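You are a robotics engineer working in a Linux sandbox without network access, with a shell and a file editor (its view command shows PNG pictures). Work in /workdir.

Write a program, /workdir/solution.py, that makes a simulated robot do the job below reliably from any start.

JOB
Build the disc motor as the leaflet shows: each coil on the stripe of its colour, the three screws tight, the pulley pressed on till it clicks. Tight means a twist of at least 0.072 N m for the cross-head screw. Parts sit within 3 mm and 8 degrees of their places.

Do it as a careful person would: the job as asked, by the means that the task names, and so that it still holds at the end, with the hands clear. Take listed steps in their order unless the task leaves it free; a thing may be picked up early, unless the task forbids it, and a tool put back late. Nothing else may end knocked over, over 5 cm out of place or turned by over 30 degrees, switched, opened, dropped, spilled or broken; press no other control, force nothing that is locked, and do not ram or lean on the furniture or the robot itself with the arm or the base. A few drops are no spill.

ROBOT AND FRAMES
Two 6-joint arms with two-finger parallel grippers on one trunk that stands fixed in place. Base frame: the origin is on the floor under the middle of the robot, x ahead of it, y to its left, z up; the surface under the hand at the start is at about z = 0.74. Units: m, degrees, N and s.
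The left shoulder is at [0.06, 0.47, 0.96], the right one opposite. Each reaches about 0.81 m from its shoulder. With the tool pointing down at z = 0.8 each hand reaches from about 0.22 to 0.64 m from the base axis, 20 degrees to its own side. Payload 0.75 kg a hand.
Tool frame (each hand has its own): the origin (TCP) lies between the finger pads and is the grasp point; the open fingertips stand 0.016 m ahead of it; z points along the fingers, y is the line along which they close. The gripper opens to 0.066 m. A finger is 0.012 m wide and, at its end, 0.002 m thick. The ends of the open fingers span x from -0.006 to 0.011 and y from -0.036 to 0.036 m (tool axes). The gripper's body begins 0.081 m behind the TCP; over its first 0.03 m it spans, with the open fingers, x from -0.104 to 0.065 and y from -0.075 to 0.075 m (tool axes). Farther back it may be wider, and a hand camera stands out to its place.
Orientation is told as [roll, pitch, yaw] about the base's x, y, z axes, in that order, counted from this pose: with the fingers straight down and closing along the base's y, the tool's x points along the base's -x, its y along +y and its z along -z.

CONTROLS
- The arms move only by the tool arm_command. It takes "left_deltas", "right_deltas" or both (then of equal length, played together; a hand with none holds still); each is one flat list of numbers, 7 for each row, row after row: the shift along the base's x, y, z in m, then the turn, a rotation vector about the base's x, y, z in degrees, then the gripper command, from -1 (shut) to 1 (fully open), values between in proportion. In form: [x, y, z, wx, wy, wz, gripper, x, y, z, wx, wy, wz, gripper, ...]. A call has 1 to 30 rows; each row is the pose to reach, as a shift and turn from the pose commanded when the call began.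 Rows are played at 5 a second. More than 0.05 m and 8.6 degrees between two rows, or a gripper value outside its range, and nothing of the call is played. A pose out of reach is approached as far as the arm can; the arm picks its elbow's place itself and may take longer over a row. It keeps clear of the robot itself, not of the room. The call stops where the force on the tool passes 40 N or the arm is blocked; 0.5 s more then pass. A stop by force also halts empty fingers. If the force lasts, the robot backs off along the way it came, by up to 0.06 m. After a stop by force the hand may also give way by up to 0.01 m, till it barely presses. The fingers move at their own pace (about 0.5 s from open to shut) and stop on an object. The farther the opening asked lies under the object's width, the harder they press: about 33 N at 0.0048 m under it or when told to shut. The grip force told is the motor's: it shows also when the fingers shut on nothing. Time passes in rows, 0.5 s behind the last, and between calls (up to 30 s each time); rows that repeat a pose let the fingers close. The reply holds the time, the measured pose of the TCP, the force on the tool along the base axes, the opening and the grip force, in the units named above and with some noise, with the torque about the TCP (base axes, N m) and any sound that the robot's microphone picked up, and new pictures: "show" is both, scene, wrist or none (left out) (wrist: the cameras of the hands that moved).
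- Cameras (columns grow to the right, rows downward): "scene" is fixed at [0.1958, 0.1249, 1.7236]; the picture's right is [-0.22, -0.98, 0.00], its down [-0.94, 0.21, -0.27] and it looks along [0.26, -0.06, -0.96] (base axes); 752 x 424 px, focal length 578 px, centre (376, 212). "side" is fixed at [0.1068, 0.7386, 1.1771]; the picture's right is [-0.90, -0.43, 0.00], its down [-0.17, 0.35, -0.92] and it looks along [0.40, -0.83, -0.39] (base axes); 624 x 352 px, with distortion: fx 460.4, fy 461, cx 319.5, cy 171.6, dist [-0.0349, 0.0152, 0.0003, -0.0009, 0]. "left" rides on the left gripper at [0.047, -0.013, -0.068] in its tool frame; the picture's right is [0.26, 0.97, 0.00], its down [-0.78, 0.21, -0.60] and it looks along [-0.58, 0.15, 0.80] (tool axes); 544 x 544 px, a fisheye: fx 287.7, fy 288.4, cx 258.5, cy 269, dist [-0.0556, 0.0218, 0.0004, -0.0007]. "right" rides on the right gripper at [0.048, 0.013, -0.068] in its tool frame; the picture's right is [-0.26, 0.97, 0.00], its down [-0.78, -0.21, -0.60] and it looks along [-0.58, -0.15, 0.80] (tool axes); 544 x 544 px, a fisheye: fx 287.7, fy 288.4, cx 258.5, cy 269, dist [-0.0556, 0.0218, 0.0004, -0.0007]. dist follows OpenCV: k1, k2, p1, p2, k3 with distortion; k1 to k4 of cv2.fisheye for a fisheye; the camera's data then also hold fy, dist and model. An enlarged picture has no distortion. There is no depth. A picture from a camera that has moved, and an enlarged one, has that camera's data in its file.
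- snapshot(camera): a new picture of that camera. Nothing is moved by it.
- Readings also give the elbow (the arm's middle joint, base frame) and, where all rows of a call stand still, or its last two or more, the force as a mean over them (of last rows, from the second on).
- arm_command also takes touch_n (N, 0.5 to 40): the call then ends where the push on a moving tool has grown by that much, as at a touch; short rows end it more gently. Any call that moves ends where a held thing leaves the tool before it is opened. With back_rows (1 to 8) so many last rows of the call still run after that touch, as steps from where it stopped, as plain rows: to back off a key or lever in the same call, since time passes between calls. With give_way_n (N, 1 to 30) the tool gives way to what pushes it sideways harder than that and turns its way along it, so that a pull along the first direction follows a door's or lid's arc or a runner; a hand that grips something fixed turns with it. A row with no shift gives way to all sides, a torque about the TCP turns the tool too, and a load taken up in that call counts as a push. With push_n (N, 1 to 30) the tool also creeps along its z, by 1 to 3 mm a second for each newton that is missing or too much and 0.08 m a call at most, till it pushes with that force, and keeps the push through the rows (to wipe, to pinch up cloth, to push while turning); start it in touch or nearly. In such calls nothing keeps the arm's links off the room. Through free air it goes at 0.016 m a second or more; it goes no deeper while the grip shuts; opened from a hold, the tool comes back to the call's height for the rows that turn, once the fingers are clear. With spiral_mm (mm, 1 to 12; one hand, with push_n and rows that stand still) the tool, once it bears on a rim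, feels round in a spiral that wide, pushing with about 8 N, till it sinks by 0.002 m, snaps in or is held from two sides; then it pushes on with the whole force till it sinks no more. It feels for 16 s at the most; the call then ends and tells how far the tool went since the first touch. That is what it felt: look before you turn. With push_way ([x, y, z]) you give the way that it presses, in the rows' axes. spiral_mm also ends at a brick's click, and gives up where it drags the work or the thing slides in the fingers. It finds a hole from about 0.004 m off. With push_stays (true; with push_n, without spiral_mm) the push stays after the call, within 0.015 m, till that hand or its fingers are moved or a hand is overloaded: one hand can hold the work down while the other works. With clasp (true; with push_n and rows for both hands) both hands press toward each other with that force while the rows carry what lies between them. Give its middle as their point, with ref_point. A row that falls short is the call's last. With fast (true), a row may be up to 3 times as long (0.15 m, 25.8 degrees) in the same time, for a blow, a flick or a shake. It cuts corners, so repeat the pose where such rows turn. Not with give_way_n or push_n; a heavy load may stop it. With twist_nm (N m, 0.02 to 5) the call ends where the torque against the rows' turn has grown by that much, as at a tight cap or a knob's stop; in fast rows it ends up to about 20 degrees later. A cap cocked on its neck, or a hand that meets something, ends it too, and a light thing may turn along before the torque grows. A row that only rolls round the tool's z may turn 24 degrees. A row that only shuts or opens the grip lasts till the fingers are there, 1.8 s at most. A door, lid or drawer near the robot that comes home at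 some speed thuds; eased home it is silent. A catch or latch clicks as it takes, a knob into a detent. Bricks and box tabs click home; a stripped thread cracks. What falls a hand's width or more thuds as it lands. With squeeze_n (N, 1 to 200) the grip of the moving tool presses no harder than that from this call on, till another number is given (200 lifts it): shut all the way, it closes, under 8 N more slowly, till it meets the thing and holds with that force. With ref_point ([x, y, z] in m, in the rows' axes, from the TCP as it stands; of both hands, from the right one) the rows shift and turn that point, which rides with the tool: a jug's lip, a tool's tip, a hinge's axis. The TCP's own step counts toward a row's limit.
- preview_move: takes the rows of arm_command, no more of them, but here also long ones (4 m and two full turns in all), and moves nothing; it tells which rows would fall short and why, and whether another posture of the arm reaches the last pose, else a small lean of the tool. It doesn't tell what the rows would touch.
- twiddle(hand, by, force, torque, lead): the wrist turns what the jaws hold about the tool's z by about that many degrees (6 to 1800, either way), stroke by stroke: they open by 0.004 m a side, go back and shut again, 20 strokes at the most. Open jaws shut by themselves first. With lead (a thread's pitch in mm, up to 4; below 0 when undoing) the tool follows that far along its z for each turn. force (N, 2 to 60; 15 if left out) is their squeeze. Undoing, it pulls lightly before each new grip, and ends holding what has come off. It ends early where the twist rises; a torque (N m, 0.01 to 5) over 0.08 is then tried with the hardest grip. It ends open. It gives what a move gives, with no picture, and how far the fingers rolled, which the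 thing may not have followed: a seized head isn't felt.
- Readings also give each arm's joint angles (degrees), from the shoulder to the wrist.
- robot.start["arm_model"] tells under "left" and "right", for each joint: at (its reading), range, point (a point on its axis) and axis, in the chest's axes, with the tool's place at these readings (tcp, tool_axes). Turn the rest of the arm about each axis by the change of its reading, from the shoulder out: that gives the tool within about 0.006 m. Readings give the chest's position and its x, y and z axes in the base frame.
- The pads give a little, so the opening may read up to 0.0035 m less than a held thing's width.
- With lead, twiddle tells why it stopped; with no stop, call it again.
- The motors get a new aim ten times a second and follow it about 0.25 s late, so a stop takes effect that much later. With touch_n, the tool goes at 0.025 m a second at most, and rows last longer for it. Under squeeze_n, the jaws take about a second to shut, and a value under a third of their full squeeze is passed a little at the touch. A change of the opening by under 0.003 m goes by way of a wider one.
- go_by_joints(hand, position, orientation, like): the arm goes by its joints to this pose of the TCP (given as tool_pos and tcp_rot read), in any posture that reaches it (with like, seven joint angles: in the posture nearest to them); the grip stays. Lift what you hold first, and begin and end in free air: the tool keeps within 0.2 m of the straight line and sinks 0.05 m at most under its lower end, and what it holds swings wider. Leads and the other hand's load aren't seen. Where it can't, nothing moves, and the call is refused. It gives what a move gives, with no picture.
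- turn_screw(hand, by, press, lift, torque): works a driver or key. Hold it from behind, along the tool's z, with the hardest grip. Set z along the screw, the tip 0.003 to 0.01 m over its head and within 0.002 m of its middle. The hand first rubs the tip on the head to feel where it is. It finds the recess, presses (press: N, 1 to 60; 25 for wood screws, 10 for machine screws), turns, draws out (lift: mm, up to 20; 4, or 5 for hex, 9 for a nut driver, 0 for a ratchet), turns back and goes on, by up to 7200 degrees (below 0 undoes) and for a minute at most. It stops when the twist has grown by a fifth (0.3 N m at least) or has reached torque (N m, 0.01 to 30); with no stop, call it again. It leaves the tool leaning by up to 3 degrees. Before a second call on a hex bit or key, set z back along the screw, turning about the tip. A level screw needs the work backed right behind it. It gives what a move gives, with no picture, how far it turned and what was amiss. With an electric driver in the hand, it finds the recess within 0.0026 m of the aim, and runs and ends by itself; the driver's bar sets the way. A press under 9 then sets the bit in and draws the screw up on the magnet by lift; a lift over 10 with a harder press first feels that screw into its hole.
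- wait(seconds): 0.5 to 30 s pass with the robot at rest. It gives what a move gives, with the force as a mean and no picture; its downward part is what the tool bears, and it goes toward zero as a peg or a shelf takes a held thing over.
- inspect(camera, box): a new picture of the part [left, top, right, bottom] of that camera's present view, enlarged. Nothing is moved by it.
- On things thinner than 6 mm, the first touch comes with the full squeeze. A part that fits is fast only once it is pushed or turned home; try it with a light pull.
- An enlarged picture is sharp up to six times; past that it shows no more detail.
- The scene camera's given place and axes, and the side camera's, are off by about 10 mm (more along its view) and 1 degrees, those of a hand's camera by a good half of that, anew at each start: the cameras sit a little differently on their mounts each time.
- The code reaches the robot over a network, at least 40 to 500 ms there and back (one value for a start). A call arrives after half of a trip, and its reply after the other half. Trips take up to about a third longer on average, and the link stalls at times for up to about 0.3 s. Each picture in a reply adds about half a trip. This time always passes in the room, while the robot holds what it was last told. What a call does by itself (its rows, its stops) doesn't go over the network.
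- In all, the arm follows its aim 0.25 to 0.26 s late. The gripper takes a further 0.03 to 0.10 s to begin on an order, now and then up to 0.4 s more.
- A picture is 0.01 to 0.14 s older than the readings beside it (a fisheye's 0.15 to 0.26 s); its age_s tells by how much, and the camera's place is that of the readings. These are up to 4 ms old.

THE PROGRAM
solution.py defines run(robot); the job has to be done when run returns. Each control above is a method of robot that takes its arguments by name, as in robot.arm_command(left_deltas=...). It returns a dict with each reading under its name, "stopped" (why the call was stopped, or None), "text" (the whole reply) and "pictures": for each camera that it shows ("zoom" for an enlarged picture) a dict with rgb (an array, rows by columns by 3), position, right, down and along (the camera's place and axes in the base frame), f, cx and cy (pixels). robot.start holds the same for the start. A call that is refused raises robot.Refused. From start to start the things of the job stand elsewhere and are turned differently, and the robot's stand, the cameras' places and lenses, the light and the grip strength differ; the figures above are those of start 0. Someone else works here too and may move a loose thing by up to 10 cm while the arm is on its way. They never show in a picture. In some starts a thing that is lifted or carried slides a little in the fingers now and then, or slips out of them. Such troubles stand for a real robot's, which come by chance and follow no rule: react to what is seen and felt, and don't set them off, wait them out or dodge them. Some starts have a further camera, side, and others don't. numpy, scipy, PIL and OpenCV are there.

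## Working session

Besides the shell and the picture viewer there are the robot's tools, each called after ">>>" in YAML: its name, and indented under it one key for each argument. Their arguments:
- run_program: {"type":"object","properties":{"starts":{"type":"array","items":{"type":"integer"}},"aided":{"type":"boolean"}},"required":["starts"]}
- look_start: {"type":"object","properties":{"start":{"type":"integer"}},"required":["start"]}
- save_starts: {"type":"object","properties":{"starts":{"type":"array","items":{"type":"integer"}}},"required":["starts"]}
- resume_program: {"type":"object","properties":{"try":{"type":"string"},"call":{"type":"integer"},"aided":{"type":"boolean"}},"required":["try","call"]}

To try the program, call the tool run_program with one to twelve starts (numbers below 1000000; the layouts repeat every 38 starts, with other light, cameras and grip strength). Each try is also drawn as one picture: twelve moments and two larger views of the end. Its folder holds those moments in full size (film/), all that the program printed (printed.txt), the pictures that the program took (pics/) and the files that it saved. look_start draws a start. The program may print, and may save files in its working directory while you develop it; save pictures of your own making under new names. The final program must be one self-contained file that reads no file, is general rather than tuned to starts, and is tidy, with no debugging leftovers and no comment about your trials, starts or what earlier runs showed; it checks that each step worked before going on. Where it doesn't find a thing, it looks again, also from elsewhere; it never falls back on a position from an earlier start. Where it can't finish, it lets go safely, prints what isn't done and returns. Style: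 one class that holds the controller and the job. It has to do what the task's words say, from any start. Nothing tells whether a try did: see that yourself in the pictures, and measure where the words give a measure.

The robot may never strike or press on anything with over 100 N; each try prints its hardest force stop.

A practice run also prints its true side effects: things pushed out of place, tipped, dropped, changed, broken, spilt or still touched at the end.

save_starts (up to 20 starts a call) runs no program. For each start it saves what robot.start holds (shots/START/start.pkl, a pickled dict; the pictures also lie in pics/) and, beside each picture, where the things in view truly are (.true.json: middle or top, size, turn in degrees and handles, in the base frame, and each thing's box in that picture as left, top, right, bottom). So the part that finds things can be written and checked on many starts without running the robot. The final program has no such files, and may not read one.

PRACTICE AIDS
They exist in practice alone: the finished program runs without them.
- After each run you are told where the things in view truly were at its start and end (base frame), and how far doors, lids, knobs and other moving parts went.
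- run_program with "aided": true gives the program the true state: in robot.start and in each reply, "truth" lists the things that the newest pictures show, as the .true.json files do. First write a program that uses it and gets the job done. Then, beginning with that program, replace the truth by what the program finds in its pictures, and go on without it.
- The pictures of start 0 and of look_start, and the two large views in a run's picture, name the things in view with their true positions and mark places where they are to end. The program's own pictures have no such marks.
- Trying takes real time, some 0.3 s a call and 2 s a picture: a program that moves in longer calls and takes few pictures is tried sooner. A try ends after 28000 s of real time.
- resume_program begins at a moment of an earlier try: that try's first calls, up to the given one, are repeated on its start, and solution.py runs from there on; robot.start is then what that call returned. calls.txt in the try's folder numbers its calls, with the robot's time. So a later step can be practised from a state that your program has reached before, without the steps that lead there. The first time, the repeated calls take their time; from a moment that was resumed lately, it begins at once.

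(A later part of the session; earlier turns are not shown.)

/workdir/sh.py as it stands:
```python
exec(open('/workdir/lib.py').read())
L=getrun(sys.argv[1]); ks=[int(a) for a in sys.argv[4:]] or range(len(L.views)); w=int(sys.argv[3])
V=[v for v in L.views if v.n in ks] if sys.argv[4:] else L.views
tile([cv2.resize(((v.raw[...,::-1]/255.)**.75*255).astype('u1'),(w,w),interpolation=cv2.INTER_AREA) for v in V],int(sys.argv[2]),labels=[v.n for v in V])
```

```bash
cd /workdir && for f in x4.py x5.py x6.py x7.py x8.py; do echo "#### $f"; cat $f; done; for r in 019 020 021; do echo "== $r"; cut -c1-170 runs/${r}_start0/notes.txt | head -70; done
```

```text
#### x4.py
def do(d, thing, seats, entry, *a):
    c0=time.process_time()
    plan = d.plan(thing, [d.base @ s for s in seats])
    if plan.cost == math.inf: d.note('NO PLAN', thing.kind.name); return
    d.note('PLAN', thing.kind.name, plan.arm.hand, plan.cost, 'tilts', angle(plan.tool[:3,2],-UP), angle(plan.put[:3,2],-UP), np.degrees(joints_for(plan.arm,plan.tool)).round(), np.degrees(joints_for(plan.arm,plan.put)).round(), plan.opening, time.process_time()-c0)
    if d.take(thing, plan):
        d.checkpoint('took')
        d.insert(plan.arm, plan, entry, *a)
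    d.checkpoint(thing.kind.name)

def experiment(d):
    of=lambda k:[t for t in d.things if t.kind.name==k.name and not t.done]
    do(d, of(PLATE)[0], [spun(0,(0,0,60))], 3, 0.5)
#### x5.py
def txt(r): return [l for l in r['text'].split('\n') if not any(k in l for k in ('_tool_pos','_tcp_rot','joint ang','elbow','chest','left_','time_s','finger_'))]
BOSS=placed(lathe([(2.96, 5.51), (2.96, 0), (10.5, 0), (10.5, 5.51), (2.96, 5.51)], PLAIN, 24),spun(0,(0,0,-5.5)))
HEAD=lathe([(0,5.9),(4.68, 5.9), (4.68, 8.3), (4.43, 9.4), (3.79, 10), (3.02, 10), (0, 7)], ANY, 24, quiet=(0, 2,3,6))
def see(d,arm,h):
    view=d.look(arm,d.seat[:3,3],20)
    mouth=shifted(d.seat,UP*5.9)
    b=fit(BOSS,mouth,[view_with(view,screens=np.r_[view.screens,apply(shifted(d.seat,UP*h),SCREW.shape.faces)])],firmness((2,2,.3),.3),(3,1.5,.7),300)
    seat=shifted(b.at,-UP*5.9)
    fs=[fit(HEAD,shifted(seat,UP*z),[view],firmness((.2,.2,1),1),(1,.6),200) for z in np.arange(0,8,1.)]
    f=max(fs,key=lambda f:f.score)
    d.note('screw',b.score,(b.at-mouth)[:3,3],f.score,f.count,(inv(seat)@f.at)[:3,3],np.array([g.score for g in fs])); return f.at
def experiment(d):
    arm=d.arms[0]; thing=arm.held
    d.grip(arm,26); arm.held=None
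    d.take_over(arm)
    thing.at=see(d,arm,5)
    rot=tool_of(arm)[:3,:3]; rot=swing(rot[:,2],-UP)@rot
    point=TIP*(0,1,1)-UP*2; head=apply(thing.at,UP*7.8)
    d.glide(arm,pose(rot,head-rot@point))
    d.settle(arm,point,head,.9,(-1.2,.8))
    d.note('at head',apply(tool_of(arm),point)-head, angle(tool_of(arm)[:3,2],-UP))
    d.checkpoint('at head')
    for k in range(5):
        r=d.call('twiddle',hand='right',by=720,force=10,lead=0.8,torque=0.09)
        d.note('twiddle',apply(tool_of(arm),point)-head,arm.gap,np.degrees(joints(arm,arm.read)),txt(r))
        see(d,arm,3)
        if r['stopped'] and 'nothing' in r['stopped']: break
    d.checkpoint('end')
#### x6.py
exec(open('/workdir/x5.py').read().split('def experiment')[0])
def roll(d,arm,by,opening,hold=0,pace=23.5,**k):
    n=int(abs(by)/pace)+1; z=arm.aim[:3,2]
    rows=[[0,0,0,*(z*by*min(1,i/n)),2*opening/OPEN-1] for i in range(1,n+1+hold)]
    r=d.call('arm_command',**{arm.hand+'_deltas':np.ravel(rows).tolist()},**k)
    arm.aim=arm.aim@spun(by); arm.opening=opening
    q=joints(arm,arm.read)
    d.note('roll',int(by),'q6',np.degrees(q[5]),'gap',arm.gap,'F',r[arm.hand+'_finger_force'],'tq',float(np.array(r[arm.hand+'_wrist_torque'])@z),'lag',np.degrees(joints(arm,arm.aim)-q)[3:],apply(tool_of(arm),d.point)-d.head,np.array(r[arm.hand+'_wrist_force']),[k for k in r if 'mean' in k])
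    if r['stopped']: d.take_over(arm)
    return r
def experiment(d):
    arm=d.arms[0]
    d.head=d.head-UP*1.2
    d.settle(arm,d.point,d.head,1.3,(-.8,.5),3)
    d.grip(arm,0,squeeze_n=14)
    roll(d,arm,300,0,twist_nm=.1)
    for sq in (14,20,27,200):
        d.grip(arm,17)
        roll(d,arm,-20-np.degrees(joints(arm,arm.aim)[5]),17)
        d.settle(arm,d.point,d.head,1.0,(-.8,.5),3)
        see(d,arm,0)
        d.grip(arm,0,squeeze_n=sq)
        for k in range(5): roll(d,arm,(2,2,4,8,8)[k],0,hold=1)
    d.grip(arm,17)
    roll(d,arm,-20-np.degrees(joints(arm,arm.aim)[5]),17)
    see(d,arm,0)
    d.checkpoint('tight')
#### x7.py
def experiment(d):
    rec=[]; rng=np.random.default_rng(1)
    for arm in d.arms: d.take_over(arm)
    for arm in d.arms:
        d.take_turn(arm); side=np.sign(arm.shoulder[1])
        def go(aims):
            r=d.send(arm,[frames(arm,a)[0] for a in aims],[30]*len(aims)); return joints(arm,arm.read),r['time_s'],np.array(r[arm.hand+'_joint angles'])
        for (x,y,z,tilt) in ((330,230,880,0),(450,110,860,3),(530,70,860,14)) if side<0 else ((380,200,870,5),(500,60,860,22)):
            p=np.array([x,side*y,z]); goal=pose(tool_axes(heading(p-arm.shoulder),tilt,0),p)
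            d.travel(arm,goal); q0=joints(arm,goal); lag={}
            for w in (1,-1,1,-1):
                W=w*np.array([1,1,-1,1,1,1])
                a=q0+SAG+PLAY*W; b=a-np.radians([2,3.5,3,3,3,3])*W
                q,t,ja=go([b,b,b,(a+b)/2,a,a]); lag.setdefault(w,[]).append(a-q); rec.append(('move',arm.hand,q0,W,a,q,t,ja))
            sag=(np.mean(lag[1],0)+np.mean(lag[-1],0))/2
            d.note(arm.hand,np.degrees(q0).round(),'sag',np.degrees(sag),'play',np.degrees(np.mean(lag[1],0)-np.mean(lag[-1],0))/2)
            q,t,ja=go([q+sag]*2)
            for s in (0.7,-0.7,1,-1,1.3,-1.3,0):
                a=q+sag+s*np.radians([.2,1,.45,.25,.25,.25])*np.array([1,1,-1,1,1,1])
                q2,t2,ja=go([a]*12+[q+sag]); rec.append(('creep',arm.hand,q,s,a-sag,q2,t2-t,ja))
                d.note('  creep',s,np.degrees(q2-q)*(10,10,5,3.3,3.3,1)); q,t=q2,t2
    pickle.dump(rec,open('rec.pkl','wb'))
#### x8.py
exec(open('/workdir/x5.py').read().split('def experiment')[0])
def experiment(d):
    arm=d.arms[0]; seat=d.seat; entry=15.7; mouth=apply(seat,UP*(entry-10))
    for k in range(10):
        point=apply(arm.hold,UP*-10); off=polar(2.5,k*72+k//5*36)
        rot=tool_of(arm)[:3,:3]; rot=swing((rot@arm.hold[:3,:3])[:,2],UP)@rot
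        d.glide(arm,pose(rot,mouth+off+UP*4-rot@point))
        d.settle(arm,point,mouth+off,1,(2,7),3)
        miss=d.dip(arm,point,mouth-UP*2)-UP*2
        d.sight_hold(arm); point=apply(arm.hold,UP*-10)
        t0=d.t; d.note('TRIAL',k,'before', apply(tool_of(arm),point)-mouth)
        if miss[2]>-1.5:
          if k%2==0:
            r=d.send(arm,[arm.aim]*3,[arm.opening]*3,push_n=4,spiral_mm=4,push_way=[0,0,-1])
            d.note('  spiral', d.t-t0,apply(tool_of(arm),point)-mouth, txt(r)[-2:])
          else:
            q=joints(arm,arm.read); a0=q+arm.sag+np.radians([0,1.6,0,0,0,0]); aims=[]
            for i in range(30):
                rad=(1.5+3.5*i/29)/190; a=a0.copy(); a[3]+=rad*math.cos(i*.75)/math.sin(q[4]); a[4]+=rad*math.sin(i*.75); a[5]-=(a[3]-a0[3])*math.cos(q[4]); aims.append(frames(arm,a)[0])
            r=d.send(arm,aims,[0]*30)
            d.note('  wiggle', d.t-t0,apply(tool_of(arm),point)-mouth, np.array(r['right_wrist_force']))
        d.take_over(arm)
        d.glide(arm,shifted(tool_of(arm),UP*(mouth[2]+6-apply(tool_of(arm),point)[2])))
        d.sight_hold(arm)
== 019
333 t392 screw 0.34 134 [-0.31  0.05 11.02]
341 t400 at head [2.52 1.06 1.93] 0.57
341 t400 CHECKPOINT at head
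342 t402 STOP/SOUND twiddle the jaws are shut, and hold nothing []
342 t402 twiddle [2.97 2.7  4.3 ] 0.1 [ 41.6  -39.54  61.54   1.48  65.44  12.68] ['right_wrist_force: [0.5, 0.1, -5.8]', 'right_mean force: [-0.23, -0.09, -5.87]', 'righ
343 t402 screw 0.0 0 [0.24 0.8  9.46]
344 t405 STOP/SOUND twiddle the jaws are shut, and hold nothing []
344 t405 twiddle [3.2  3.1  5.09] 0.1 [ 41.62 -39.59  61.46   1.45  65.46  12.71] ['right_wrist_force: [1.6, 1.2, -5.6]', 'right_mean force: [0.61, 0.31, -5.43]', 'right_
345 t405 screw 0.52 13 [0.94 0.77 8.51]
346 t407 STOP/SOUND twiddle the jaws are shut, and hold nothing []
346 t407 twiddle [3.53 3.4  5.88] 0.1 [ 41.63 -39.64  61.38   1.43  65.49  12.63] ['right_wrist_force: [0.7, 0.3, -4.3]', 'right_mean force: [1.12, 0.57, -5.03]', 'right_
347 t407 screw 0.52 19 [0.84 0.71 8.95]
348 t409 STOP/SOUND twiddle the jaws are shut, and hold nothing []
348 t409 twiddle [3.56 3.51 6.67] 0.1 [ 41.65 -39.75  61.44   1.4   65.45  12.66] ['right_wrist_force: [7.0, 6.0, -2.8]', 'right_mean force: [2.48, 2.09, -4.1]', 'right_w
349 t409 screw 0.49 43 [1.41 1.55 5.36]
350 t412 STOP/SOUND twiddle the jaws are shut, and hold nothing []
350 t412 twiddle [3.54 3.63 7.16] 0.1 [ 41.62 -39.79  61.41   1.51  65.5   12.59] ['right_wrist_force: [5.2, 3.2, -2.9]', 'right_mean force: [5.78, 4.97, -2.95]', 'right_
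351 t412 screw 0.47 49 [1.22 1.35 6.43]
351 t412 CHECKPOINT end
== 020
333 t393 screw 0.56 [ 0.93 -0.28  1.37] 0.6 140 [0.54 0.29 2.99] [0.12 0.21 0.23 0.57 0.59 0.6  0.28 0.24]
337 t397 at head [-0.75  0.46 -0.18] 0.27
337 t397 CHECKPOINT at head
338 t438 STOP/SOUND twiddle the twist at the wrist rose to the torque asked for []
338 t438 twiddle [0.36 1.06 1.18] 36.0 [ 41.79 -39.22  62.76   0.63  63.69 126.06] ['right_wrist_force: [-0.5, -1.9, 0.2]', 'right_mean force: [-1.72, -1.92, -0.38]', 'ri
339 t438 screw 0.32 [ 2.72 -0.27  1.5 ] 0.48 138 [ 0.29 -0.54  2.74] [0.12 0.23 0.24 0.45 0.48 0.31 0.27 0.19]
340 t474 STOP/SOUND twiddle the twist at the wrist rose to the torque asked for []
340 t474 twiddle [ 0.43 -0.21 -1.79] 15.2 [ 42.01 -38.65  62.31  -0.24  64.23 115.22] ['right_wrist_force: [-1.2, -1.6, 0.0]', 'right_mean force: [-1.4, -1.26, -0.58]', '
341 t474 screw 0.27 [ 2.83 -0.28  0.89] 0.6 138 [ 0.26 -0.63  3.06] [0.13 0.22 0.26 0.6  0.6  0.6  0.35 0.28]
342 t535 twiddle [-2.15 -1.38 -2.44] 55.9 [ 41.39 -39.17  63.42   1.63  63.56 175.27] ['right_wrist_force: [4.4, 3.8, -0.2]', 'right_mean force: [2.82, 2.94, -0.92]', 'ri
343 t535 screw 0.28 [ 2.33 -0.71  1.2 ] 0.46 139 [-0.31 -0.53  2.12] [0.15 0.19 0.26 0.46 0.46 0.23 0.19 0.19]
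344 t553 STOP/SOUND twiddle the grip shut on nothing []
344 t553 twiddle [-1.05 -2.67 -1.91] 8.0 [ 41.29 -39.12  63.21   1.38  63.85 143.81] ['right_wrist_force: [-9.4, -8.0, 0.1]', 'right_mean force: [-9.63, -8.09, 0.57]', 'r
345 t553 screw 0.21 [ 2.54 -0.17  0.24] 0.58 111 [-0.1  -0.55  3.23] [0.11 0.12 0.15 0.58 0.55 0.56 0.34 0.21]
345 t553 CHECKPOINT end
== 021
338 t399 roll -162.21 gap 16.4 F 0.1 tq -0.02 lag [-0.05 -2.06 -0.43 -0.05 -0.29 -0.27] [1.24 0.14 3.39] [ 8.5  7.8 -5.3] None
340 t403 roll 300 gap 7.4 F 24.0 tq 0.05 lag [-0.22 -1.84 -0.72 -0.13 -0.04  0.47] [-0.1   1.41  3.98] [2.2 2.8 0.3] None
342 t408 roll -300 gap 17.8 F 0.1 tq -0.04 lag [-0.06 -1.83 -0.52  0.09  0.19 -0.21] [2.89 0.99 5.04] [ 1.2  0.5 -5.5] None
343 t408 screw 0.41 [ 1.28 -0.53  1.52] 0.74 138 [-0.67 -0.59  2.4 ] [0.1  0.29 0.29 0.74 0.73 0.73 0.27 0.26]
345 t412 roll 300 gap 0.1 F 26.6 tq -0.02 lag [-0.05 -1.65 -0.58  0.14  0.23  0.12] [3.23 1.   6.42] [ 9.7  8.9 -3.3] None
347 t417 roll -300 gap 16.9 F 0.1 tq -0.03 lag [-0.08 -1.51 -0.66  0.11  0.24 -0.34] [2.94 1.11 7.22] [ 2.2  1.2 -4.6] None
348 t417 screw 0.35 [ 1.56 -1.44  1.53] 0.73 139 [-0.75 -0.52  2.39] [0.09 0.29 0.29 0.73 0.73 0.72 0.24 0.24]
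350 t422 roll 300 gap 0.0 F 6.2 tq -0.01 lag [-0.09 -1.44 -0.47  0.13 -0.1   0.39] [2.95 1.18 8.83] [-0.4  0.6 -2.1] None
352 t426 roll -300 gap 17.2 F 0.2 tq 0.0 lag [-0.01 -1.46 -0.32 -0.    0.03 -0.53] [4.07 1.83 9.39] [ 4.6  4.  -2.4] None
353 t426 screw 0.11 [1.82 1.57 0.11] 0.15 139 [-0.02  0.16  6.75] [0.1  0.09 0.08 0.08 0.12 0.12 0.12 0.15]
355 t431 roll 300 gap 0.0 F 3.3 tq -0.03 lag [-0.03 -1.32 -0.43  0.1  -0.03  0.55] [ 3.78  1.3  10.1 ] [ 6.2  5.3 -1.1] None
357 t435 roll -300 gap 17.2 F 0.1 tq -0.06 lag [-0.01 -1.33 -0.33  0.13 -0.06 -0.28] [ 4.3   1.4  10.49] [ 2.3  1.7 -0.7] None
358 t435 screw 0.1 [ 1.33  0.03 -0.15] 0.25 139 [ 0.17 -0.23  3.65] [0.13 0.11 0.15 0.25 0.25 0.23 0.22 0.21]
360 t440 roll 300 gap 0.0 F 5.1 tq -0.02 lag [-0.02 -1.24 -0.39 -0.05  0.1   0.42] [ 4.21  2.27 11.06] [ 5.2  4.7 -0.1] None
362 t444 roll -300 gap 17.0 F 0.1 tq 0.02 lag [-0.02 -1.23 -0.67  0.04  0.02 -0.55] [2.93 0.82 9.7 ] [ 0.  -0.6 -1.5] None
363 t444 screw 0.34 [ 1.73 -1.12  1.38] 0.75 139 [-0.73 -0.5   2.35] [0.07 0.27 0.29 0.74 0.75 0.74 0.24 0.24]
365 t449 roll 300 gap 0.0 F 0.1 tq -0.0 lag [-0.01 -1.21 -0.46  0.02 -0.15  0.3 ] [ 3.45  1.11 10.9 ] [ 2.8  1.9 -0.8] None
367 t453 roll -300 gap 17.0 F 0.1 tq -0.01 lag [ 0.   -1.15 -0.52  0.02  0.15 -0.51] [ 4.21  1.66 11.17] [-1.  -2.7 -2.5] None
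368 t453 screw 0.09 [1.71 1.43 0.1 ] 0.13 140 [-0.06  0.02  6.19] [0.09 0.08 0.08 0.06 0.07 0.1  0.13 0.13]
370 t458 roll 300 gap 0.1 F 1.2 tq -0.02 lag [-0.03 -1.19 -0.26  0.01 -0.39  0.58] [ 3.56  1.5  12.1 ] [ 5.   4.3 -0.3] None
372 t462 roll -300 gap 17.2 F 0.1 tq -0.01 lag [-0.02 -1.11 -0.42  0.1  -0.04 -0.37] [ 4.22  1.52 11.98] [ 0.8  0.6 -1.8] None
373 t462 screw 0.12 [ 1.64  0.73 -0.19] 0.17 140 [ 0.1  -0.15  7.04] [0.1  0.1  0.1  0.12 0.11 0.15 0.14 0.17]
375 t467 roll 300 gap 0.1 F 3.8 tq 0.01 lag [ 0.   -1.04 -0.46  0.06 -0.2   0.39] [ 3.78  1.11 12.49] [-0.6 -1.4  0.9] None
377 t471 roll -300 gap 17.0 F 0.0 tq -0.02 lag [-0.01 -1.06 -0.37  0.02  0.13 -0.32] [ 4.86  2.37 12.75] [0.7 1.3 0.3] None
378 t471 screw 0.11 [ 1.76  0.57 -0.35] 0.21 140 [ 0.09 -0.03  7.3 ] [0.09 0.11 0.1  0.14 0.14 0.19 0.15 0.21]
380 t476 roll 300 gap 0.1 F 0.0 tq 0.0 lag [-0.04 -1.04 -0.52  0.15  0.15  0.11] [ 4.46  1.74 12.17] [ 4.   3.9 -0.9] None
382 t481 roll -300 gap 17.0 F 0.0 tq -0.04 lag [-0.04 -1.02 -0.46  0.07  0.04 -0.47] [ 4.25  1.95 12.66] [3.5 2.5 0.1] None
383 t481 screw 0.33 [ 2.21 -0.96  1.31] 0.73 139 [-0.8  -0.54  2.16] [0.08 0.27 0.26 0.73 0.73 0.73 0.25 0.23]
383 t481 CHECKPOINT end
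```

```bash
cd /workdir && for r in 023 024 025; do echo "== $r"; cut -c1-170 runs/${r}_start0/notes.txt | head -50; done; sed -n '/^def experiment/,$p' runs/023_start0/solution.py; cat runs/024_start0/printed.txt | tail -30 | cut -c1-250
```

```text
== 023
331 t373  hold 0.62 128 [-0.35 -0.5   0.34  3.39 -0.13 -0.52]
331 t373 TRIAL 0 before [ 2.18 -0.81 -4.31]
334 t376  hold 0.68 128 [ 0.36  0.69 -1.07 -2.35 -1.79 -0.25]
339 t379  hold 0.7 129 [-0.52 -0.28  0.45  0.85 -1.96  0.14]
339 t379 TRIAL 1 before [ 2.59  3.55 -0.18]
340 t386   wiggle 6.8 [ 0.1  -0.94 -6.85] [-4.8 -3.1  3.2]
343 t388  hold 0.72 129 [ -1.57  -0.11  -1.85   0.18 -10.68   0.23]
348 t392  hold 0.64 128 [ 0.29  0.14 -0.1  -0.48  0.89 -0.55]
348 t392 TRIAL 2 before [-4.79 -0.06 -0.61]
349 t409   spiral 16.9 [-6.72 -1.38 -4.32] ["right joints allow a turn about the tool's z of: [160.0, -180.0]", 'the right tool went since the first touch: [-0.0018, -0.0
352 t411  hold 0.69 92 [-0.02  0.23 -3.72 -1.59 -1.49 -0.5 ]
356 t414  hold 0.72 96 [ 0.01  0.02 -0.21 -0.16  0.14 -0.24]
356 t414 TRIAL 3 before [-1.24 -2.19 -0.35]
357 t421   wiggle 6.7 [-4.5  -4.74 -1.25] [-9.4 -6.6  7.9]
360 t423  hold 0.68 88 [ 0.71 -0.31 -0.4   2.51  4.92  0.51]
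366 t428  hold 0.74 92 [ 0.39  0.07 -0.06 -0.43  1.07  0.13]
366 t428 TRIAL 4 before [ 0.23 -3.31 -0.5 ]
367 t444 STOP/SOUND arm_command stopped in row 3 (right hand): it sank and bears again, or is held from two sides; the commanded pose is now the measured one []
367 t444   spiral 15.9 [-1.05  0.11 -3.24] ['the right tool went since the first touch: [-0.0017, 0.003, -0.0029]', 'stopped in row 3 (right hand): it sank and bears agai
370 t446  hold 0.73 93 [-0.32 -0.02 -0.18  0.11 -1.16  0.02]
375 t449  hold 0.74 91 [-0.01 -0.1   0.15  0.31 -0.28  0.41]
375 t449 TRIAL 5 before [ 1.73  1.67 -0.51]
376 t456   wiggle 6.7 [ 0.38  0.18 -3.02] [3.7 4.8 8.7]
379 t458  hold 0.72 92 [ 0.41  0.3  -0.63 -0.98  1.98 -0.02]
383 t461  hold 0.71 92 [ 0.18 -0.07  0.21  0.03 -0.62  0.1 ]
383 t461 TRIAL 6 before [0.51 2.73 0.12]
384 t469 STOP/SOUND arm_command stopped in row 3 (right hand): it sank and bears again, or is held from two sides; the commanded pose is now the measured one []
384 t469   spiral 7.8 [-1.07 -0.17 -2.66] ['the right tool went since the first touch: [-0.0014, -0.0026, -0.0027]', 'stopped in row 3 (right hand): it sank and bears aga
387 t471  hold 0.69 90 [ 0.24  0.18 -0.46 -0.56  0.96 -0.35]
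391 t474  hold 0.73 92 [-0.7  -0.36  0.74  1.32 -2.4   0.2 ]
391 t474 TRIAL 7 before [-0.72  1.84 -0.23]
392 t480   wiggle 6.8 [-1.73  1.93 -0.53] [ 4.6  7.  11.1]
395 t482  hold 0.72 92 [-0.09 -0.06 -0.15  0.01  0.7   0.01]
401 t487  hold 0.73 91 [ 0.29  0.13 -0.18 -0.4   1.24  0.05]
401 t487 TRIAL 8 before [-1.56 -2.56 -0.11]
402 t504   spiral 17.0 [ 0.84 -2.06 -2.73] ["right joints allow a turn about the tool's z of: [160.0, -180.0]", 'the right tool went since the first touch: [0.0019, 0.000
405 t505  hold 0.68 91 [-0.37 -0.04  0.21  0.   -1.25  0.05]
410 t509  hold 0.75 89 [ 0.06 -0.   -0.    0.08  0.04 -0.56]
410 t509 TRIAL 9 before [ 1.63 -1.35 -2.32]
413 t511  hold 0.74 90 [-0.03  0.   -0.01 -0.09 -0.03  0.16]
== 024
339 t400 roll -162 gap 16.5 F 0.1 tq -0.0 lag [ 0.01 -1.18 -0.53 -0.06  0.05 -0.36] [-0.23  0.75  1.66] [ 2.3  1.8 -1. ] None
340 t401      settle [ 0.09 -0.87 -1.81] [0.73 0.   0.14] [0.3  1.22 0.  ] [1. 1. 1.]
342 t406 roll 299 gap 8.3 F 12.0 tq -0.02 lag [-0.03 -1.16 -0.47  0.02 -0.15  0.36] [-0.61 -0.2   0.29] [-8.1 -7.2 -0.8] None
344 t410 roll -299 gap 17.2 F 0.1 tq 0.02 lag [-0.02 -1.18 -0.34 -0.07 -0.27 -0.38] [-0.52  0.11  0.69] [-3.1 -2.9 -2.2] None
345 t410 screw 0.4 [ 1.34 -1.44  1.49] 0.67 138 [-1.02 -0.27  2.74] [0.12 0.1  0.2  0.23 0.67 0.66 0.57 0.23]
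345 t410 CHECKPOINT stroke
347 t414 roll 300 gap 8.2 F 20.3 tq 0.03 lag [-0.12 -1.19 -0.42  0.12 -0.12  0.32] [-0.65  0.39  0.19] [2.9 2.  0.5] None
349 t418 roll -300 gap 17.0 F 0.0 tq -0.01 lag [-0.08 -1.13 -0.4   0.04 -0.09 -0.48] [-0.25  0.52  0.87] [-3.8 -3.7 -0.2] None
350 t418 screw 0.4 [ 1.57 -1.28  1.84] 0.67 139 [-1.01 -0.31  2.04] [0.08 0.2  0.24 0.67 0.66 0.46 0.28 0.17]
350 t418 CHECKPOINT stroke
351 t420      settle [-0.21 -0.18 -0.97] [0.56 0.   0.09] [-0.    2.06  0.  ] [1. 1. 1.]
353 t424 roll 299 gap 8.1 F 13.1 tq 0.05 lag [-0.16 -1.23 -0.36  0.12  0.05  0.09] [-0.48  1.61  0.19] [ 4.1  3.5 -3.9] None
355 t428 roll -300 gap 17.2 F 0.0 tq 0.0 lag [-0.09 -1.2  -0.39 -0.06 -0.07 -0.25] [-0.96  1.33  0.28] [-0.5 -0.1 -1.7] None
356 t428 screw 0.13 [0.58 0.21 0.07] 0.2 138 [-0.13  0.13  5.62] [0.1  0.11 0.2  0.19 0.14 0.14 0.2  0.17]
356 t428 CHECKPOINT stroke
357 t430      settle [ 1.08 -1.23 -0.01] [1.63 0.   0.08] [ 0.18 -0.    0.  ] [1. 1. 1.]
359 t434 roll 299 gap 8.1 F 13.2 tq 0.06 lag [-0.15 -1.14 -0.6   0.08  0.13  0.33] [-0.64  0.82  0.18] [ 0.1  0.6 -0.4] None
361 t438 roll -300 gap 17.3 F 0.0 tq -0.01 lag [-0.08 -1.14 -0.43  0.06 -0.02 -0.48] [0.05 0.71 1.08] [5.4 3.8 0.2] None
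362 t438 screw 0.39 [ 1.66 -1.53  1.6 ] 0.62 138 [-0.81 -0.63  0.6 ] [0.24 0.25 0.62 0.62 0.48 0.19 0.2  0.16]
362 t438 CHECKPOINT stroke
363 t440      settle [-0.18 -0.15 -0.85] [0.51 0.   0.21] [0.   0.35 0.  ] [1. 1. 1.]
365 t444 roll 299 gap 7.8 F 24.4 tq 0.01 lag [-0.12 -1.19 -0.47  0.01  0.04  0.48] [-0.62  1.52  0.38] [-2.7 -2.1 -0.2] None
367 t448 roll -300 gap 17.0 F 0.2 tq 0.03 lag [ 0.01 -1.15 -0.4  -0.06 -0.13 -0.45] [-0.08  0.71  1.08] [-6.1 -5.3 -1.6] None
368 t448 screw 0.41 [ 1.34 -1.29  1.66] 0.58 138 [-0.67 -0.61  0.07] [0.26 0.58 0.56 0.56 0.21 0.21 0.21 0.14]
368 t448 CHECKPOINT stroke
369 t450      settle [-0.21 -0.17 -0.97] [0.59 0.   0.1 ] [-0.    0.73 -0.  ] [1. 1. 1.]
371 t454 roll 299 gap 8.3 F 14.4 tq -0.02 lag [-0.1  -1.18 -0.53  0.13  0.1   0.29] [-0.44  0.99  0.1 ] [6.5 5.5 0.2] None
373 t458 roll -300 gap 17.3 F 0.0 tq -0.01 lag [-0.08 -1.15 -0.43  0.1   0.18 -0.26] [0.3  1.51 0.77] [ 7.7  7.2 -1.4] None
374 t458 screw 0.39 [ 1.91 -0.73  0.92] 0.53 138 [-0.52 -0.43 -0.5 ] [0.52 0.53 0.53 0.2  0.21 0.21 0.19 0.11]
374 t458 CHECKPOINT stroke
375 t460      settle [-0.37 -1.57 -1.1 ] [0.96 0.   1.01] [0.27 0.   0.44] [1. 1. 1.]
377 t464 roll 299 gap 8.5 F 13.1 tq -0.03 lag [-0.17 -1.2  -0.37  0.06  0.06  0.43] [-0.29  1.5   0.18] [-1.5 -1.1 -1.2] None
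379 t468 roll -300 gap 17.5 F 0.0 tq 0.07 lag [-0.14 -1.19 -0.34  0.05 -0.05 -0.62] [-0.31  1.19  0.39] [-3.  -1.7 -0.9] None
380 t468 screw 0.39 [ 1.72 -1.61  1.6 ] 0.62 138 [-0.62 -0.42 -1.14] [0.62 0.62 0.6  0.21 0.17 0.16 0.15 0.1 ]
380 t468 CHECKPOINT stroke
382 t473 STOP/SOUND arm_command stopped in row 13 (right hand): the held thing left the tool; the commanded pose is now the measured one []
382 t473 roll 300 gap 0.0 F 22.5 tq 0.07 lag [0. 0. 0. 0. 0. 0.] [-1.64  7.17  1.53] [-0.8 -1.   0.2] stopped in row 13 (right hand): the held thing left the tool; the co
384 t477 roll -297 gap 17.2 F 0.4 tq 0.04 lag [-0.65 -0.55  1.48  1.22 -1.74 -1.28] [-2.18  8.81  3.73] [6.4 6.3 3.3] None
385 t477 screw 0.25 [ 1.11 -1.78  1.04] 0.63 54 [-0.01 -0.44  0.09] [0.63 0.63 0.59 0.21 0.23 0.18 0.13 0.14]
385 t477 CHECKPOINT stroke
386 t479      settle [ 2.2  -8.79 -3.64] [8.03 0.   3.24] [ 0.45  0.   -0.85] [1. 1. 1.]
387 t480      settle [-1.37 -1.17 -6.66] [0.08 0.   0.04] [ 0.    0.05 -0.  ] [1.  1.  1.3]
388 t481      settle [ -5.63   0.25 -13.13] [3.86 0.   0.71] [ 1.65  0.69 -5.24] [1.   1.15 1.  ]
390 t486 roll 297 gap 0.0 F 15.3 tq 0.04 lag [ 0.2  -1.07  0.44 -0.32 -0.33  0.88] [3.58 0.89 4.12] [12.8 13.  -1.7] None
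392 t490 roll -300 gap 17.0 F 0.2 tq -0.02 lag [-0.22 -1.76  1.64  1.23 -1.47 -0.69] [5.57 0.2  4.15] [13.  11.3 -3.1] None
393 t490 screw 0.45 [ 0.58 -2.35  0.93] 0.63 138 [-0.79 -0.68 -1.66] [0.63 0.63 0.26 0.24 0.15 0.13 0.12 0.11]
393 t490 CHECKPOINT stroke
== 025
381 t470      settle [ 0.38 -1.14 -1.63] [1.11 0.   0.1 ] [ 0.23  0.34 -0.  ] [1. 1. 1.]
382 t471      settle [ 0.14 -0.83 -1.54] [0.73 0.   0.17] [-0.31 -0.05  0.  ] [1.9  1.15 1.  ]
383 t472      settle [-0.41 -0.34 -1.86] [0.41 0.   0.  ] [-0.    0.61  0.  ] [2.8 1.3 1. ]
385 t478 roll 300 q6 150.81 gap 6.3 F 18.5 tq 0.11 lag [0.08 0.67 0.  ] [-0.73  4.85  1.97] [-0.8  0.7 -0.1] []
387 t481 roll -170 q6 -19.68 gap 16.7 F 0.0 tq 0.06 lag [-0.01 -0.02 -0.32] [0.93 2.66 3.88] [3.  3.7 0.6] []
388 t482      settle [-0.96 -2.69 -4.03] [1.43 0.   1.37] [-0.08  0.56  0.86] [1. 1. 1.]
389 t483      settle [ 0.51 -1.25 -1.55] [1.28 0.   0.15] [-0.08  0.18  0.  ] [1.9 1.  1. ]
390 t484      settle [ 0.22 -0.96 -1.64] [0.87 0.   0.22] [0.01 0.04 0.  ] [2.8  1.15 1.  ]
391 t484 screw 0.16 [-1.63 -0.69 -0.47] 0.31 139 [ 0.09 -0.15  5.31] [0.09 0.18 0.2  0.26 0.28 0.3  0.31 0.27]
393 t487 roll 2 q6 -18.11 gap 8.6 F 12.1 tq -0.06 lag [ 0.01 -0.29  0.55] [-1.1   0.7   1.58] [0.6 1.4 0.8] []
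394 t488 roll 2 q6 -15.89 gap 8.6 F 12.3 tq -0.01 lag [ 0.03 -0.11  0.33] [-0.97  0.83  1.57] [2.4 2.8 0.9] []
395 t489 roll 4 q6 -11.57 gap 7.5 F 23.7 tq 0.02 lag [-0.06 -0.15  0.01] [-0.89  0.84  1.86] [-8.8 -6.9 -0.3] []
396 t490 roll 8 q6 -3.99 gap 7.5 F 23.7 tq 0.02 lag [ 0.06 -0.24  0.43] [-0.66  0.91  2.07] [-9.7 -8.3  0.4] []
397 t491 roll 8 q6 3.71 gap 7.5 F 23.3 tq -0.09 lag [-0.05 -0.26  0.72] [-0.59  0.93  2.16] [ 0.  -0.4  0.7] []
399 t493 roll -24 q6 -19.51 gap 17.2 F 0.0 tq 0.05 lag [ 0.14 -0.28 -0.49] [-0.05  0.38  2.47] [-0.2  0.1  1.2] []
400 t494      settle [-0.68 -0.57 -3.14] [0.33 0.   0.48] [ 0.    0.28 -0.  ] [1. 1. 1.]
401 t496      settle [ 0.21  0.19 -1.33] [0.4  0.   0.66] [-0.    0.09  0.71] [1.   1.15 1.  ]
402 t497      settle [ 0.56  0.5  -1.65] [0.34 0.   1.22] [0.   0.73 1.35] [1.  1.3 1. ]
403 t497 screw 0.37 [-0.41 -0.93  1.21] 0.48 139 [-0.09  0.65 -1.37] [0.48 0.26 0.26 0.24 0.22 0.12 0.07 0.07]
405 t499 roll 2 q6 -17.95 gap 7.9 F 23.5 tq -0.01 lag [0.11 0.07 0.35] [-0.23  1.03  1.1 ] [-0.4  0.3 -0.9] []
406 t500 roll 2 q6 -16.0 gap 7.9 F 23.3 tq 0.0 lag [-0.08  0.15  0.4 ] [-0.27  1.08  1.18] [-6.2 -4.5 -0.1] []
407 t501 roll 4 q6 -12.56 gap 7.8 F 22.5 tq -0.1 lag [-0.16 -0.11  0.96] [-0.54  0.76  1.2 ] [-1.4 -0.5 -0.4] []
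408 t502 roll 8 q6 -4.41 gap 7.8 F 23.3 tq -0.09 lag [-0.08  0.    0.81] [-0.3   0.86  1.19] [-1.  -0.7  1.1] []
409 t503 roll 8 q6 3.85 gap 7.7 F 22.7 tq -0.09 lag [-0.1   0.01  0.55] [-0.21  0.66  1.19] [-1.3 -0.5 -0.9] []
411 t505 roll -24 q6 -19.63 gap 16.9 F 0.1 tq -0.01 lag [ 0.1  -0.09 -0.37] [-0.08  0.3   1.41] [-3.8 -2.7 -1. ] []
412 t506      settle [-0.4  -0.34 -1.84] [0.28 0.   0.26] [0.  0.2 0. ] [1. 1. 1.]
413 t507      settle [-0.3  -0.25 -1.37] [0.22 0.   0.1 ] [-0.   -0.07  0.  ] [1.   1.15 1.  ]
414 t509      settle [ 0.24  0.22 -1.39] [0.16 0.   0.72] [-0.    1.36  3.91] [1.  1.3 1. ]
415 t509 screw 0.35 [-0.18 -1.31  1.15] 0.48 139 [-0.08  0.68 -1.39] [0.48 0.28 0.25 0.23 0.2  0.15 0.1  0.08]
417 t511 roll 2 q6 -18.54 gap 8.2 F 26.0 tq -0.1 lag [-0.08 -0.3   0.91] [0.06 1.63 1.24] [5.7 6.5 1.6] []
418 t512 roll 2 q6 -16.14 gap 8.2 F 26.0 tq -0.06 lag [-0.06 -0.15  0.51] [0.28 1.75 1.23] [9.1 9.6 3.7] []
419 t513 roll 4 q6 -11.99 gap 7.7 F 25.3 tq -0.08 lag [ 0.03 -0.11  0.35] [0.41 1.64 1.23] [10.5  8.4  2.8] []
420 t514 roll 8 q6 -4.25 gap 7.7 F 25.4 tq -0.04 lag [-0.02 -0.14  0.62] [0.7  1.54 1.53] [ 5.7  4.9 -0.9] []
421 t515 roll 8 q6 3.67 gap 7.7 F 25.4 tq -0.08 lag [ 0.05 -0.21  0.7 ] [0.8  1.32 1.54] [8.4 7.7 0.8] []
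423 t517 roll -24 q6 -19.84 gap 16.8 F 0.1 tq -0.01 lag [ 0.06 -0.07 -0.16] [0.9  1.02 1.13] [ 2.6  2.6 -0.3] []
424 t518      settle [-1.02 -0.88 -1.12] [0.19 0.   1.03] [ 0.   -0.    1.63] [1. 1. 1.]
425 t520      settle [-0.22 -0.19 -1.01] [0.18 0.   0.32] [-0.    0.76 -0.  ] [1. 1. 1.]
426 t521      settle [-0.19 -0.16 -0.86] [0.23 0.   0.39] [-0.   -0.03 -0.  ] [1. 1. 1.]
427 t521 screw 0.19 [-0.37 -1.5   0.21] 0.44 139 [0.08 0.87 0.09] [0.16 0.3  0.44 0.24 0.3  0.3  0.2  0.18]
429 t523 roll 2 q6 -18.18 gap 7.7 F 32.7 tq -0.1 lag [ 0.03 -0.1   0.44] [-0.36  1.53  1.94] [4.5 3.4 1.3] []
430 t524 roll 2 q6 -16.13 gap 7.7 F 33.1 tq -0.02 lag [-0.02 -0.13  0.39] [-0.38  1.44  2.04] [-1.4 -0.9  3.3] []
431 t525 roll 4 q6 -12.17 gap 7.6 F 33.0 tq -0.07 lag [ 0.06 -0.15  0.44] [-0.16  1.52  2.14] [4.8 4.6 0.7] []
432 t526 roll 8 q6 -4.42 gap 7.6 F 33.2 tq -0.1 lag [-0.1  -0.01  0.68] [0.02 1.48 2.22] [-2.3 -2.4 -0.4] []
433 t527 roll 8 q6 3.34 gap 7.5 F 32.8 tq -0.19 lag [-0.13 -0.09  0.92] [0.1  1.37 2.22] [-1.8 -1.9 -0.4] []
435 t529 roll -24 q6 -19.68 gap 17.3 F 0.0 tq -0.0 lag [ 0.   -0.21 -0.32] [0.89 0.52 2.33] [-3.  -2.7 -1.2] []
436 t529 screw 0.36 [ 0.08 -0.98  1.22] 0.5 139 [-0.03  0.78 -1.58] [0.5  0.28 0.25 0.24 0.2  0.18 0.09 0.08]
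436 t529 CHECKPOINT tight
def experiment(d):
    arm=d.arms[0]; seat=d.seat; entry=15.7; mouth=apply(seat,UP*(entry-10))
    for k in range(10):
        point=apply(arm.hold,UP*-10); off=polar(2.5,k*72+k//5*36)
        rot=tool_of(arm)[:3,:3]; rot=swing((rot@arm.hold[:3,:3])[:,2],UP)@rot
        d.glide(arm,pose(rot,mouth+off+UP*4-rot@point))
        d.settle(arm,point,mouth+off,1,(2,7),3)
        miss=d.dip(arm,point,mouth-UP*2)-UP*2
        d.sight_hold(arm); point=apply(arm.hold,UP*-10)
        t0=d.t; d.note('TRIAL',k,'before', apply(tool_of(arm),point)-mouth)
        if miss[2]>-1.5:
          if k%2==0:
            r=d.send(arm,[arm.aim]*3,[arm.opening]*3,push_n=4,spiral_mm=4,push_way=[0,0,-1])
            d.note('  spiral', d.t-t0,apply(tool_of(arm),point)-mouth, txt(r)[-2:])
          else:
            q=joints(arm,arm.read); a0=q+arm.sag+np.radians([0,1.6,0,0,0,0]); aims=[]
            for i in range(30):
                rad=(1.5+3.5*i/29)/190; a=a0.copy(); a[3]+=rad*math.cos(i*.75)/math.sin(q[4]); a[4]+=rad*math.sin(i*.75); a[5]-=(a[3]-a0[3])*math.cos(q[4]); aims.append(frames(arm,a)[0])
            r=d.send(arm,aims,[0]*30)
            d.note('  wiggle', d.t-t0,apply(tool_of(arm),point)-mouth, np.array(r['right_wrist_force']))
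        d.take_over(arm)
        d.glide(arm,shifted(tool_of(arm),UP*(mouth[2]+6-apply(tool_of(arm),point)[2])))
        d.sight_hold(arm)
real 259 cpu 1
```

```bash
cd /workdir && python3 sh.py 023 4 330 && cut -c1-150 runs/016_start0/notes.txt | sed -n '60,150p'
```

```text
120 t154  hold 0.67 365 [-2.05 -0.19  0.4  -0.83 -0.58 -4.38]
121 t154  work 0.75 995 [ 0.77 -0.24  0.03 -0.01  0.17 -0.1 ]
129 t162  over False [2.63 1.66 7.97] [ 0.56 -0.2  -0.36]
130 t162    dip [ 0.19  0.11 -1.16] [1.4 2.4 3.4]
131 t163    dip [-0.48 -0.24 -3.24] [-11.9 -14.2   2.7]
132 t164    low 11.06 [ 0.06 -0.   13.22] [-15.3 -15.7   1.9]
133 t165    low 7.06 [0.07 0.78 8.83] [-14.1 -15.    4.5]
134 t166    low 3.06 [0.48 0.92 8.32] [-4.3 -4.2  7.9]
138 t170  after 0.73 286 [0.53 1.2  1.44 0.03 0.13 0.66]
138 t170 CHECKPOINT blue coil
138 t170 PLAN blue coil right 0.43 tilts 5.21 5.0 [ 35. -46.  90.   5.  49.  30.] [ 47. -28.  52.  -4.  66. -70.] 37.8 0.25
140 t174 take blue coil right 0.79 287 [ 0.63  0.68 -0.27 -0.03 -0.16 -0.19]
142 t176  at grip [ 0.48 -0.04  0.5 ] [ 0.08 -0.24 -0.16]
145 t182  gap 23.1 23.1 23.8
147 t188  hold 0.81 355 [ 0.18  0.04 -0.42 -0.26 -0.14  0.08]
148 t188  work 0.72 704 [ 0.76 -0.37  0.13  0.19  0.15  0.25]
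150 t191  over True [1.05 1.08 3.51] [ 0.23 -0.06  0.16]
151 t192    dip [ 0.65  0.91 -1.45] [-12.2 -11.9   4.8]
152 t192    dip [ 0.04  0.69 -6.28] [-9.7 -9.3  2.4]
153 t193    low 8.02 [-0.19  0.72  7.23] [-11.2 -10.7   1.5]
154 t194    low 3.23 [-0.01  0.88  4.16] [-7.3 -6.2  3.6]
158 t198  after 0.6 277 [-0.08  1.22 -0.96  5.15 -1.96  0.54]
158 t198 CHECKPOINT blue coil
158 t198 NO PLAN yellow coil
158 t198 PLAN rotor left 4.9 tilts 34.77 35.0 [-27. -41.  73. -27.  84. 138.] [-53. -23.  39.   6.  42. -14.] 21.6 0.29
161 t210 take rotor left 0.64 403 [ 0.18 -0.14  0.13 -0.31  0.47  0.01]
164 t213  at grip [-0.06 -0.7   0.48] [-0.12 -0.07 -0.08]
167 t227  gap 8.7 8.7 7.6
169 t237  hold 0.74 521 [-1.19  0.42  8.1  -0.36 -3.94  0.24]
170 t237  work 0.62 499 [ 0.83  0.04 -0.1  -0.1  -0.04  0.25]
175 t242  over True [ 1.07 -1.28  5.57] [-0.06 -0.06 -0.2 ]
176 t243    dip [ 1.9  -2.36  0.5 ] [ 2.5 -3.7  4.8]
177 t244    dip [ 1.41 -1.82  0.47] [-12.2  16.5   3.5]
179 t245  hold 0.74 520 [-1.43  0.25  0.53 -0.13 -1.76  0.21]
180 t245  work 0.63 495 [ 0.57 -0.65  0.15 -0.15 -0.04  0.17]
186 t250  over True [ 0.41 -0.8   4.  ] [-0.53 -1.04 -0.06]
187 t251    dip [ 0.37 -0.91  0.38] [-2.8  3.8  0.5]
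188 t252    dip [ 1.17 -1.16  0.22] [-9.8 12.6  1.6]
190 t253  hold 0.72 526 [-0.35 -0.13  0.15  0.13 -0.47 -0.14]
191 t253  work 0.65 498 [ 0.89 -0.16 -0.18 -0.15  0.01  0.22]
199 t260  over False [ 3.56 -5.03 11.64] [-0.8  -0.62 -0.1 ]
200 t261    dip [ 2.25 -2.75  0.79] [-9.4 11.4  2.5]
201 t262    dip [ 1.05 -1.57  0.42] [ 1.1 -0.2  0.6]
203 t263  hold 0.73 523 [-0.55  0.02  0.03  0.   -0.62  0.03]
204 t263  work 0.64 511 [ 1.17 -0.31  0.21 -0.15 -0.01  0.24]
211 t269  over False [-0.01 -1.18  3.9 ] [-0.28 -0.31  0.05]
212 t270    dip [ 1.49 -0.47  0.63] [-3.3  3.4  1.9]
213 t271    dip [1.9  0.04 0.11] [-10.9  14.7  -1.5]
215 t272  hold 0.73 523 [ 0.01 -0.03 -0.07 -0.03  0.08  0.02]
216 t272  work 0.65 500 [ 1.06  0.03 -0.1  -0.11  0.01  0.29]
224 t279  over False [-1.26  2.05  1.25] [0.26 0.33 0.36]
225 t280    dip [ 0.65 -1.33  2.71] [-10.7  12.9   0.1]
226 t281    dip [-0.45  0.42 -7.58] [-15.8  18.7   1.1]
227 t282    low -2.58 [ 2.55 -2.96  1.49] [-15.6  19.9   2.5]
228 t282    low -6.58 [ 3.25 -3.7   1.42] [ 2.  -1.9  6.8]
232 t287  after 0.76 399 [-0.01  0.35  0.26 -0.01 -0.33  0.05]
232 t287 CHECKPOINT rotor
```

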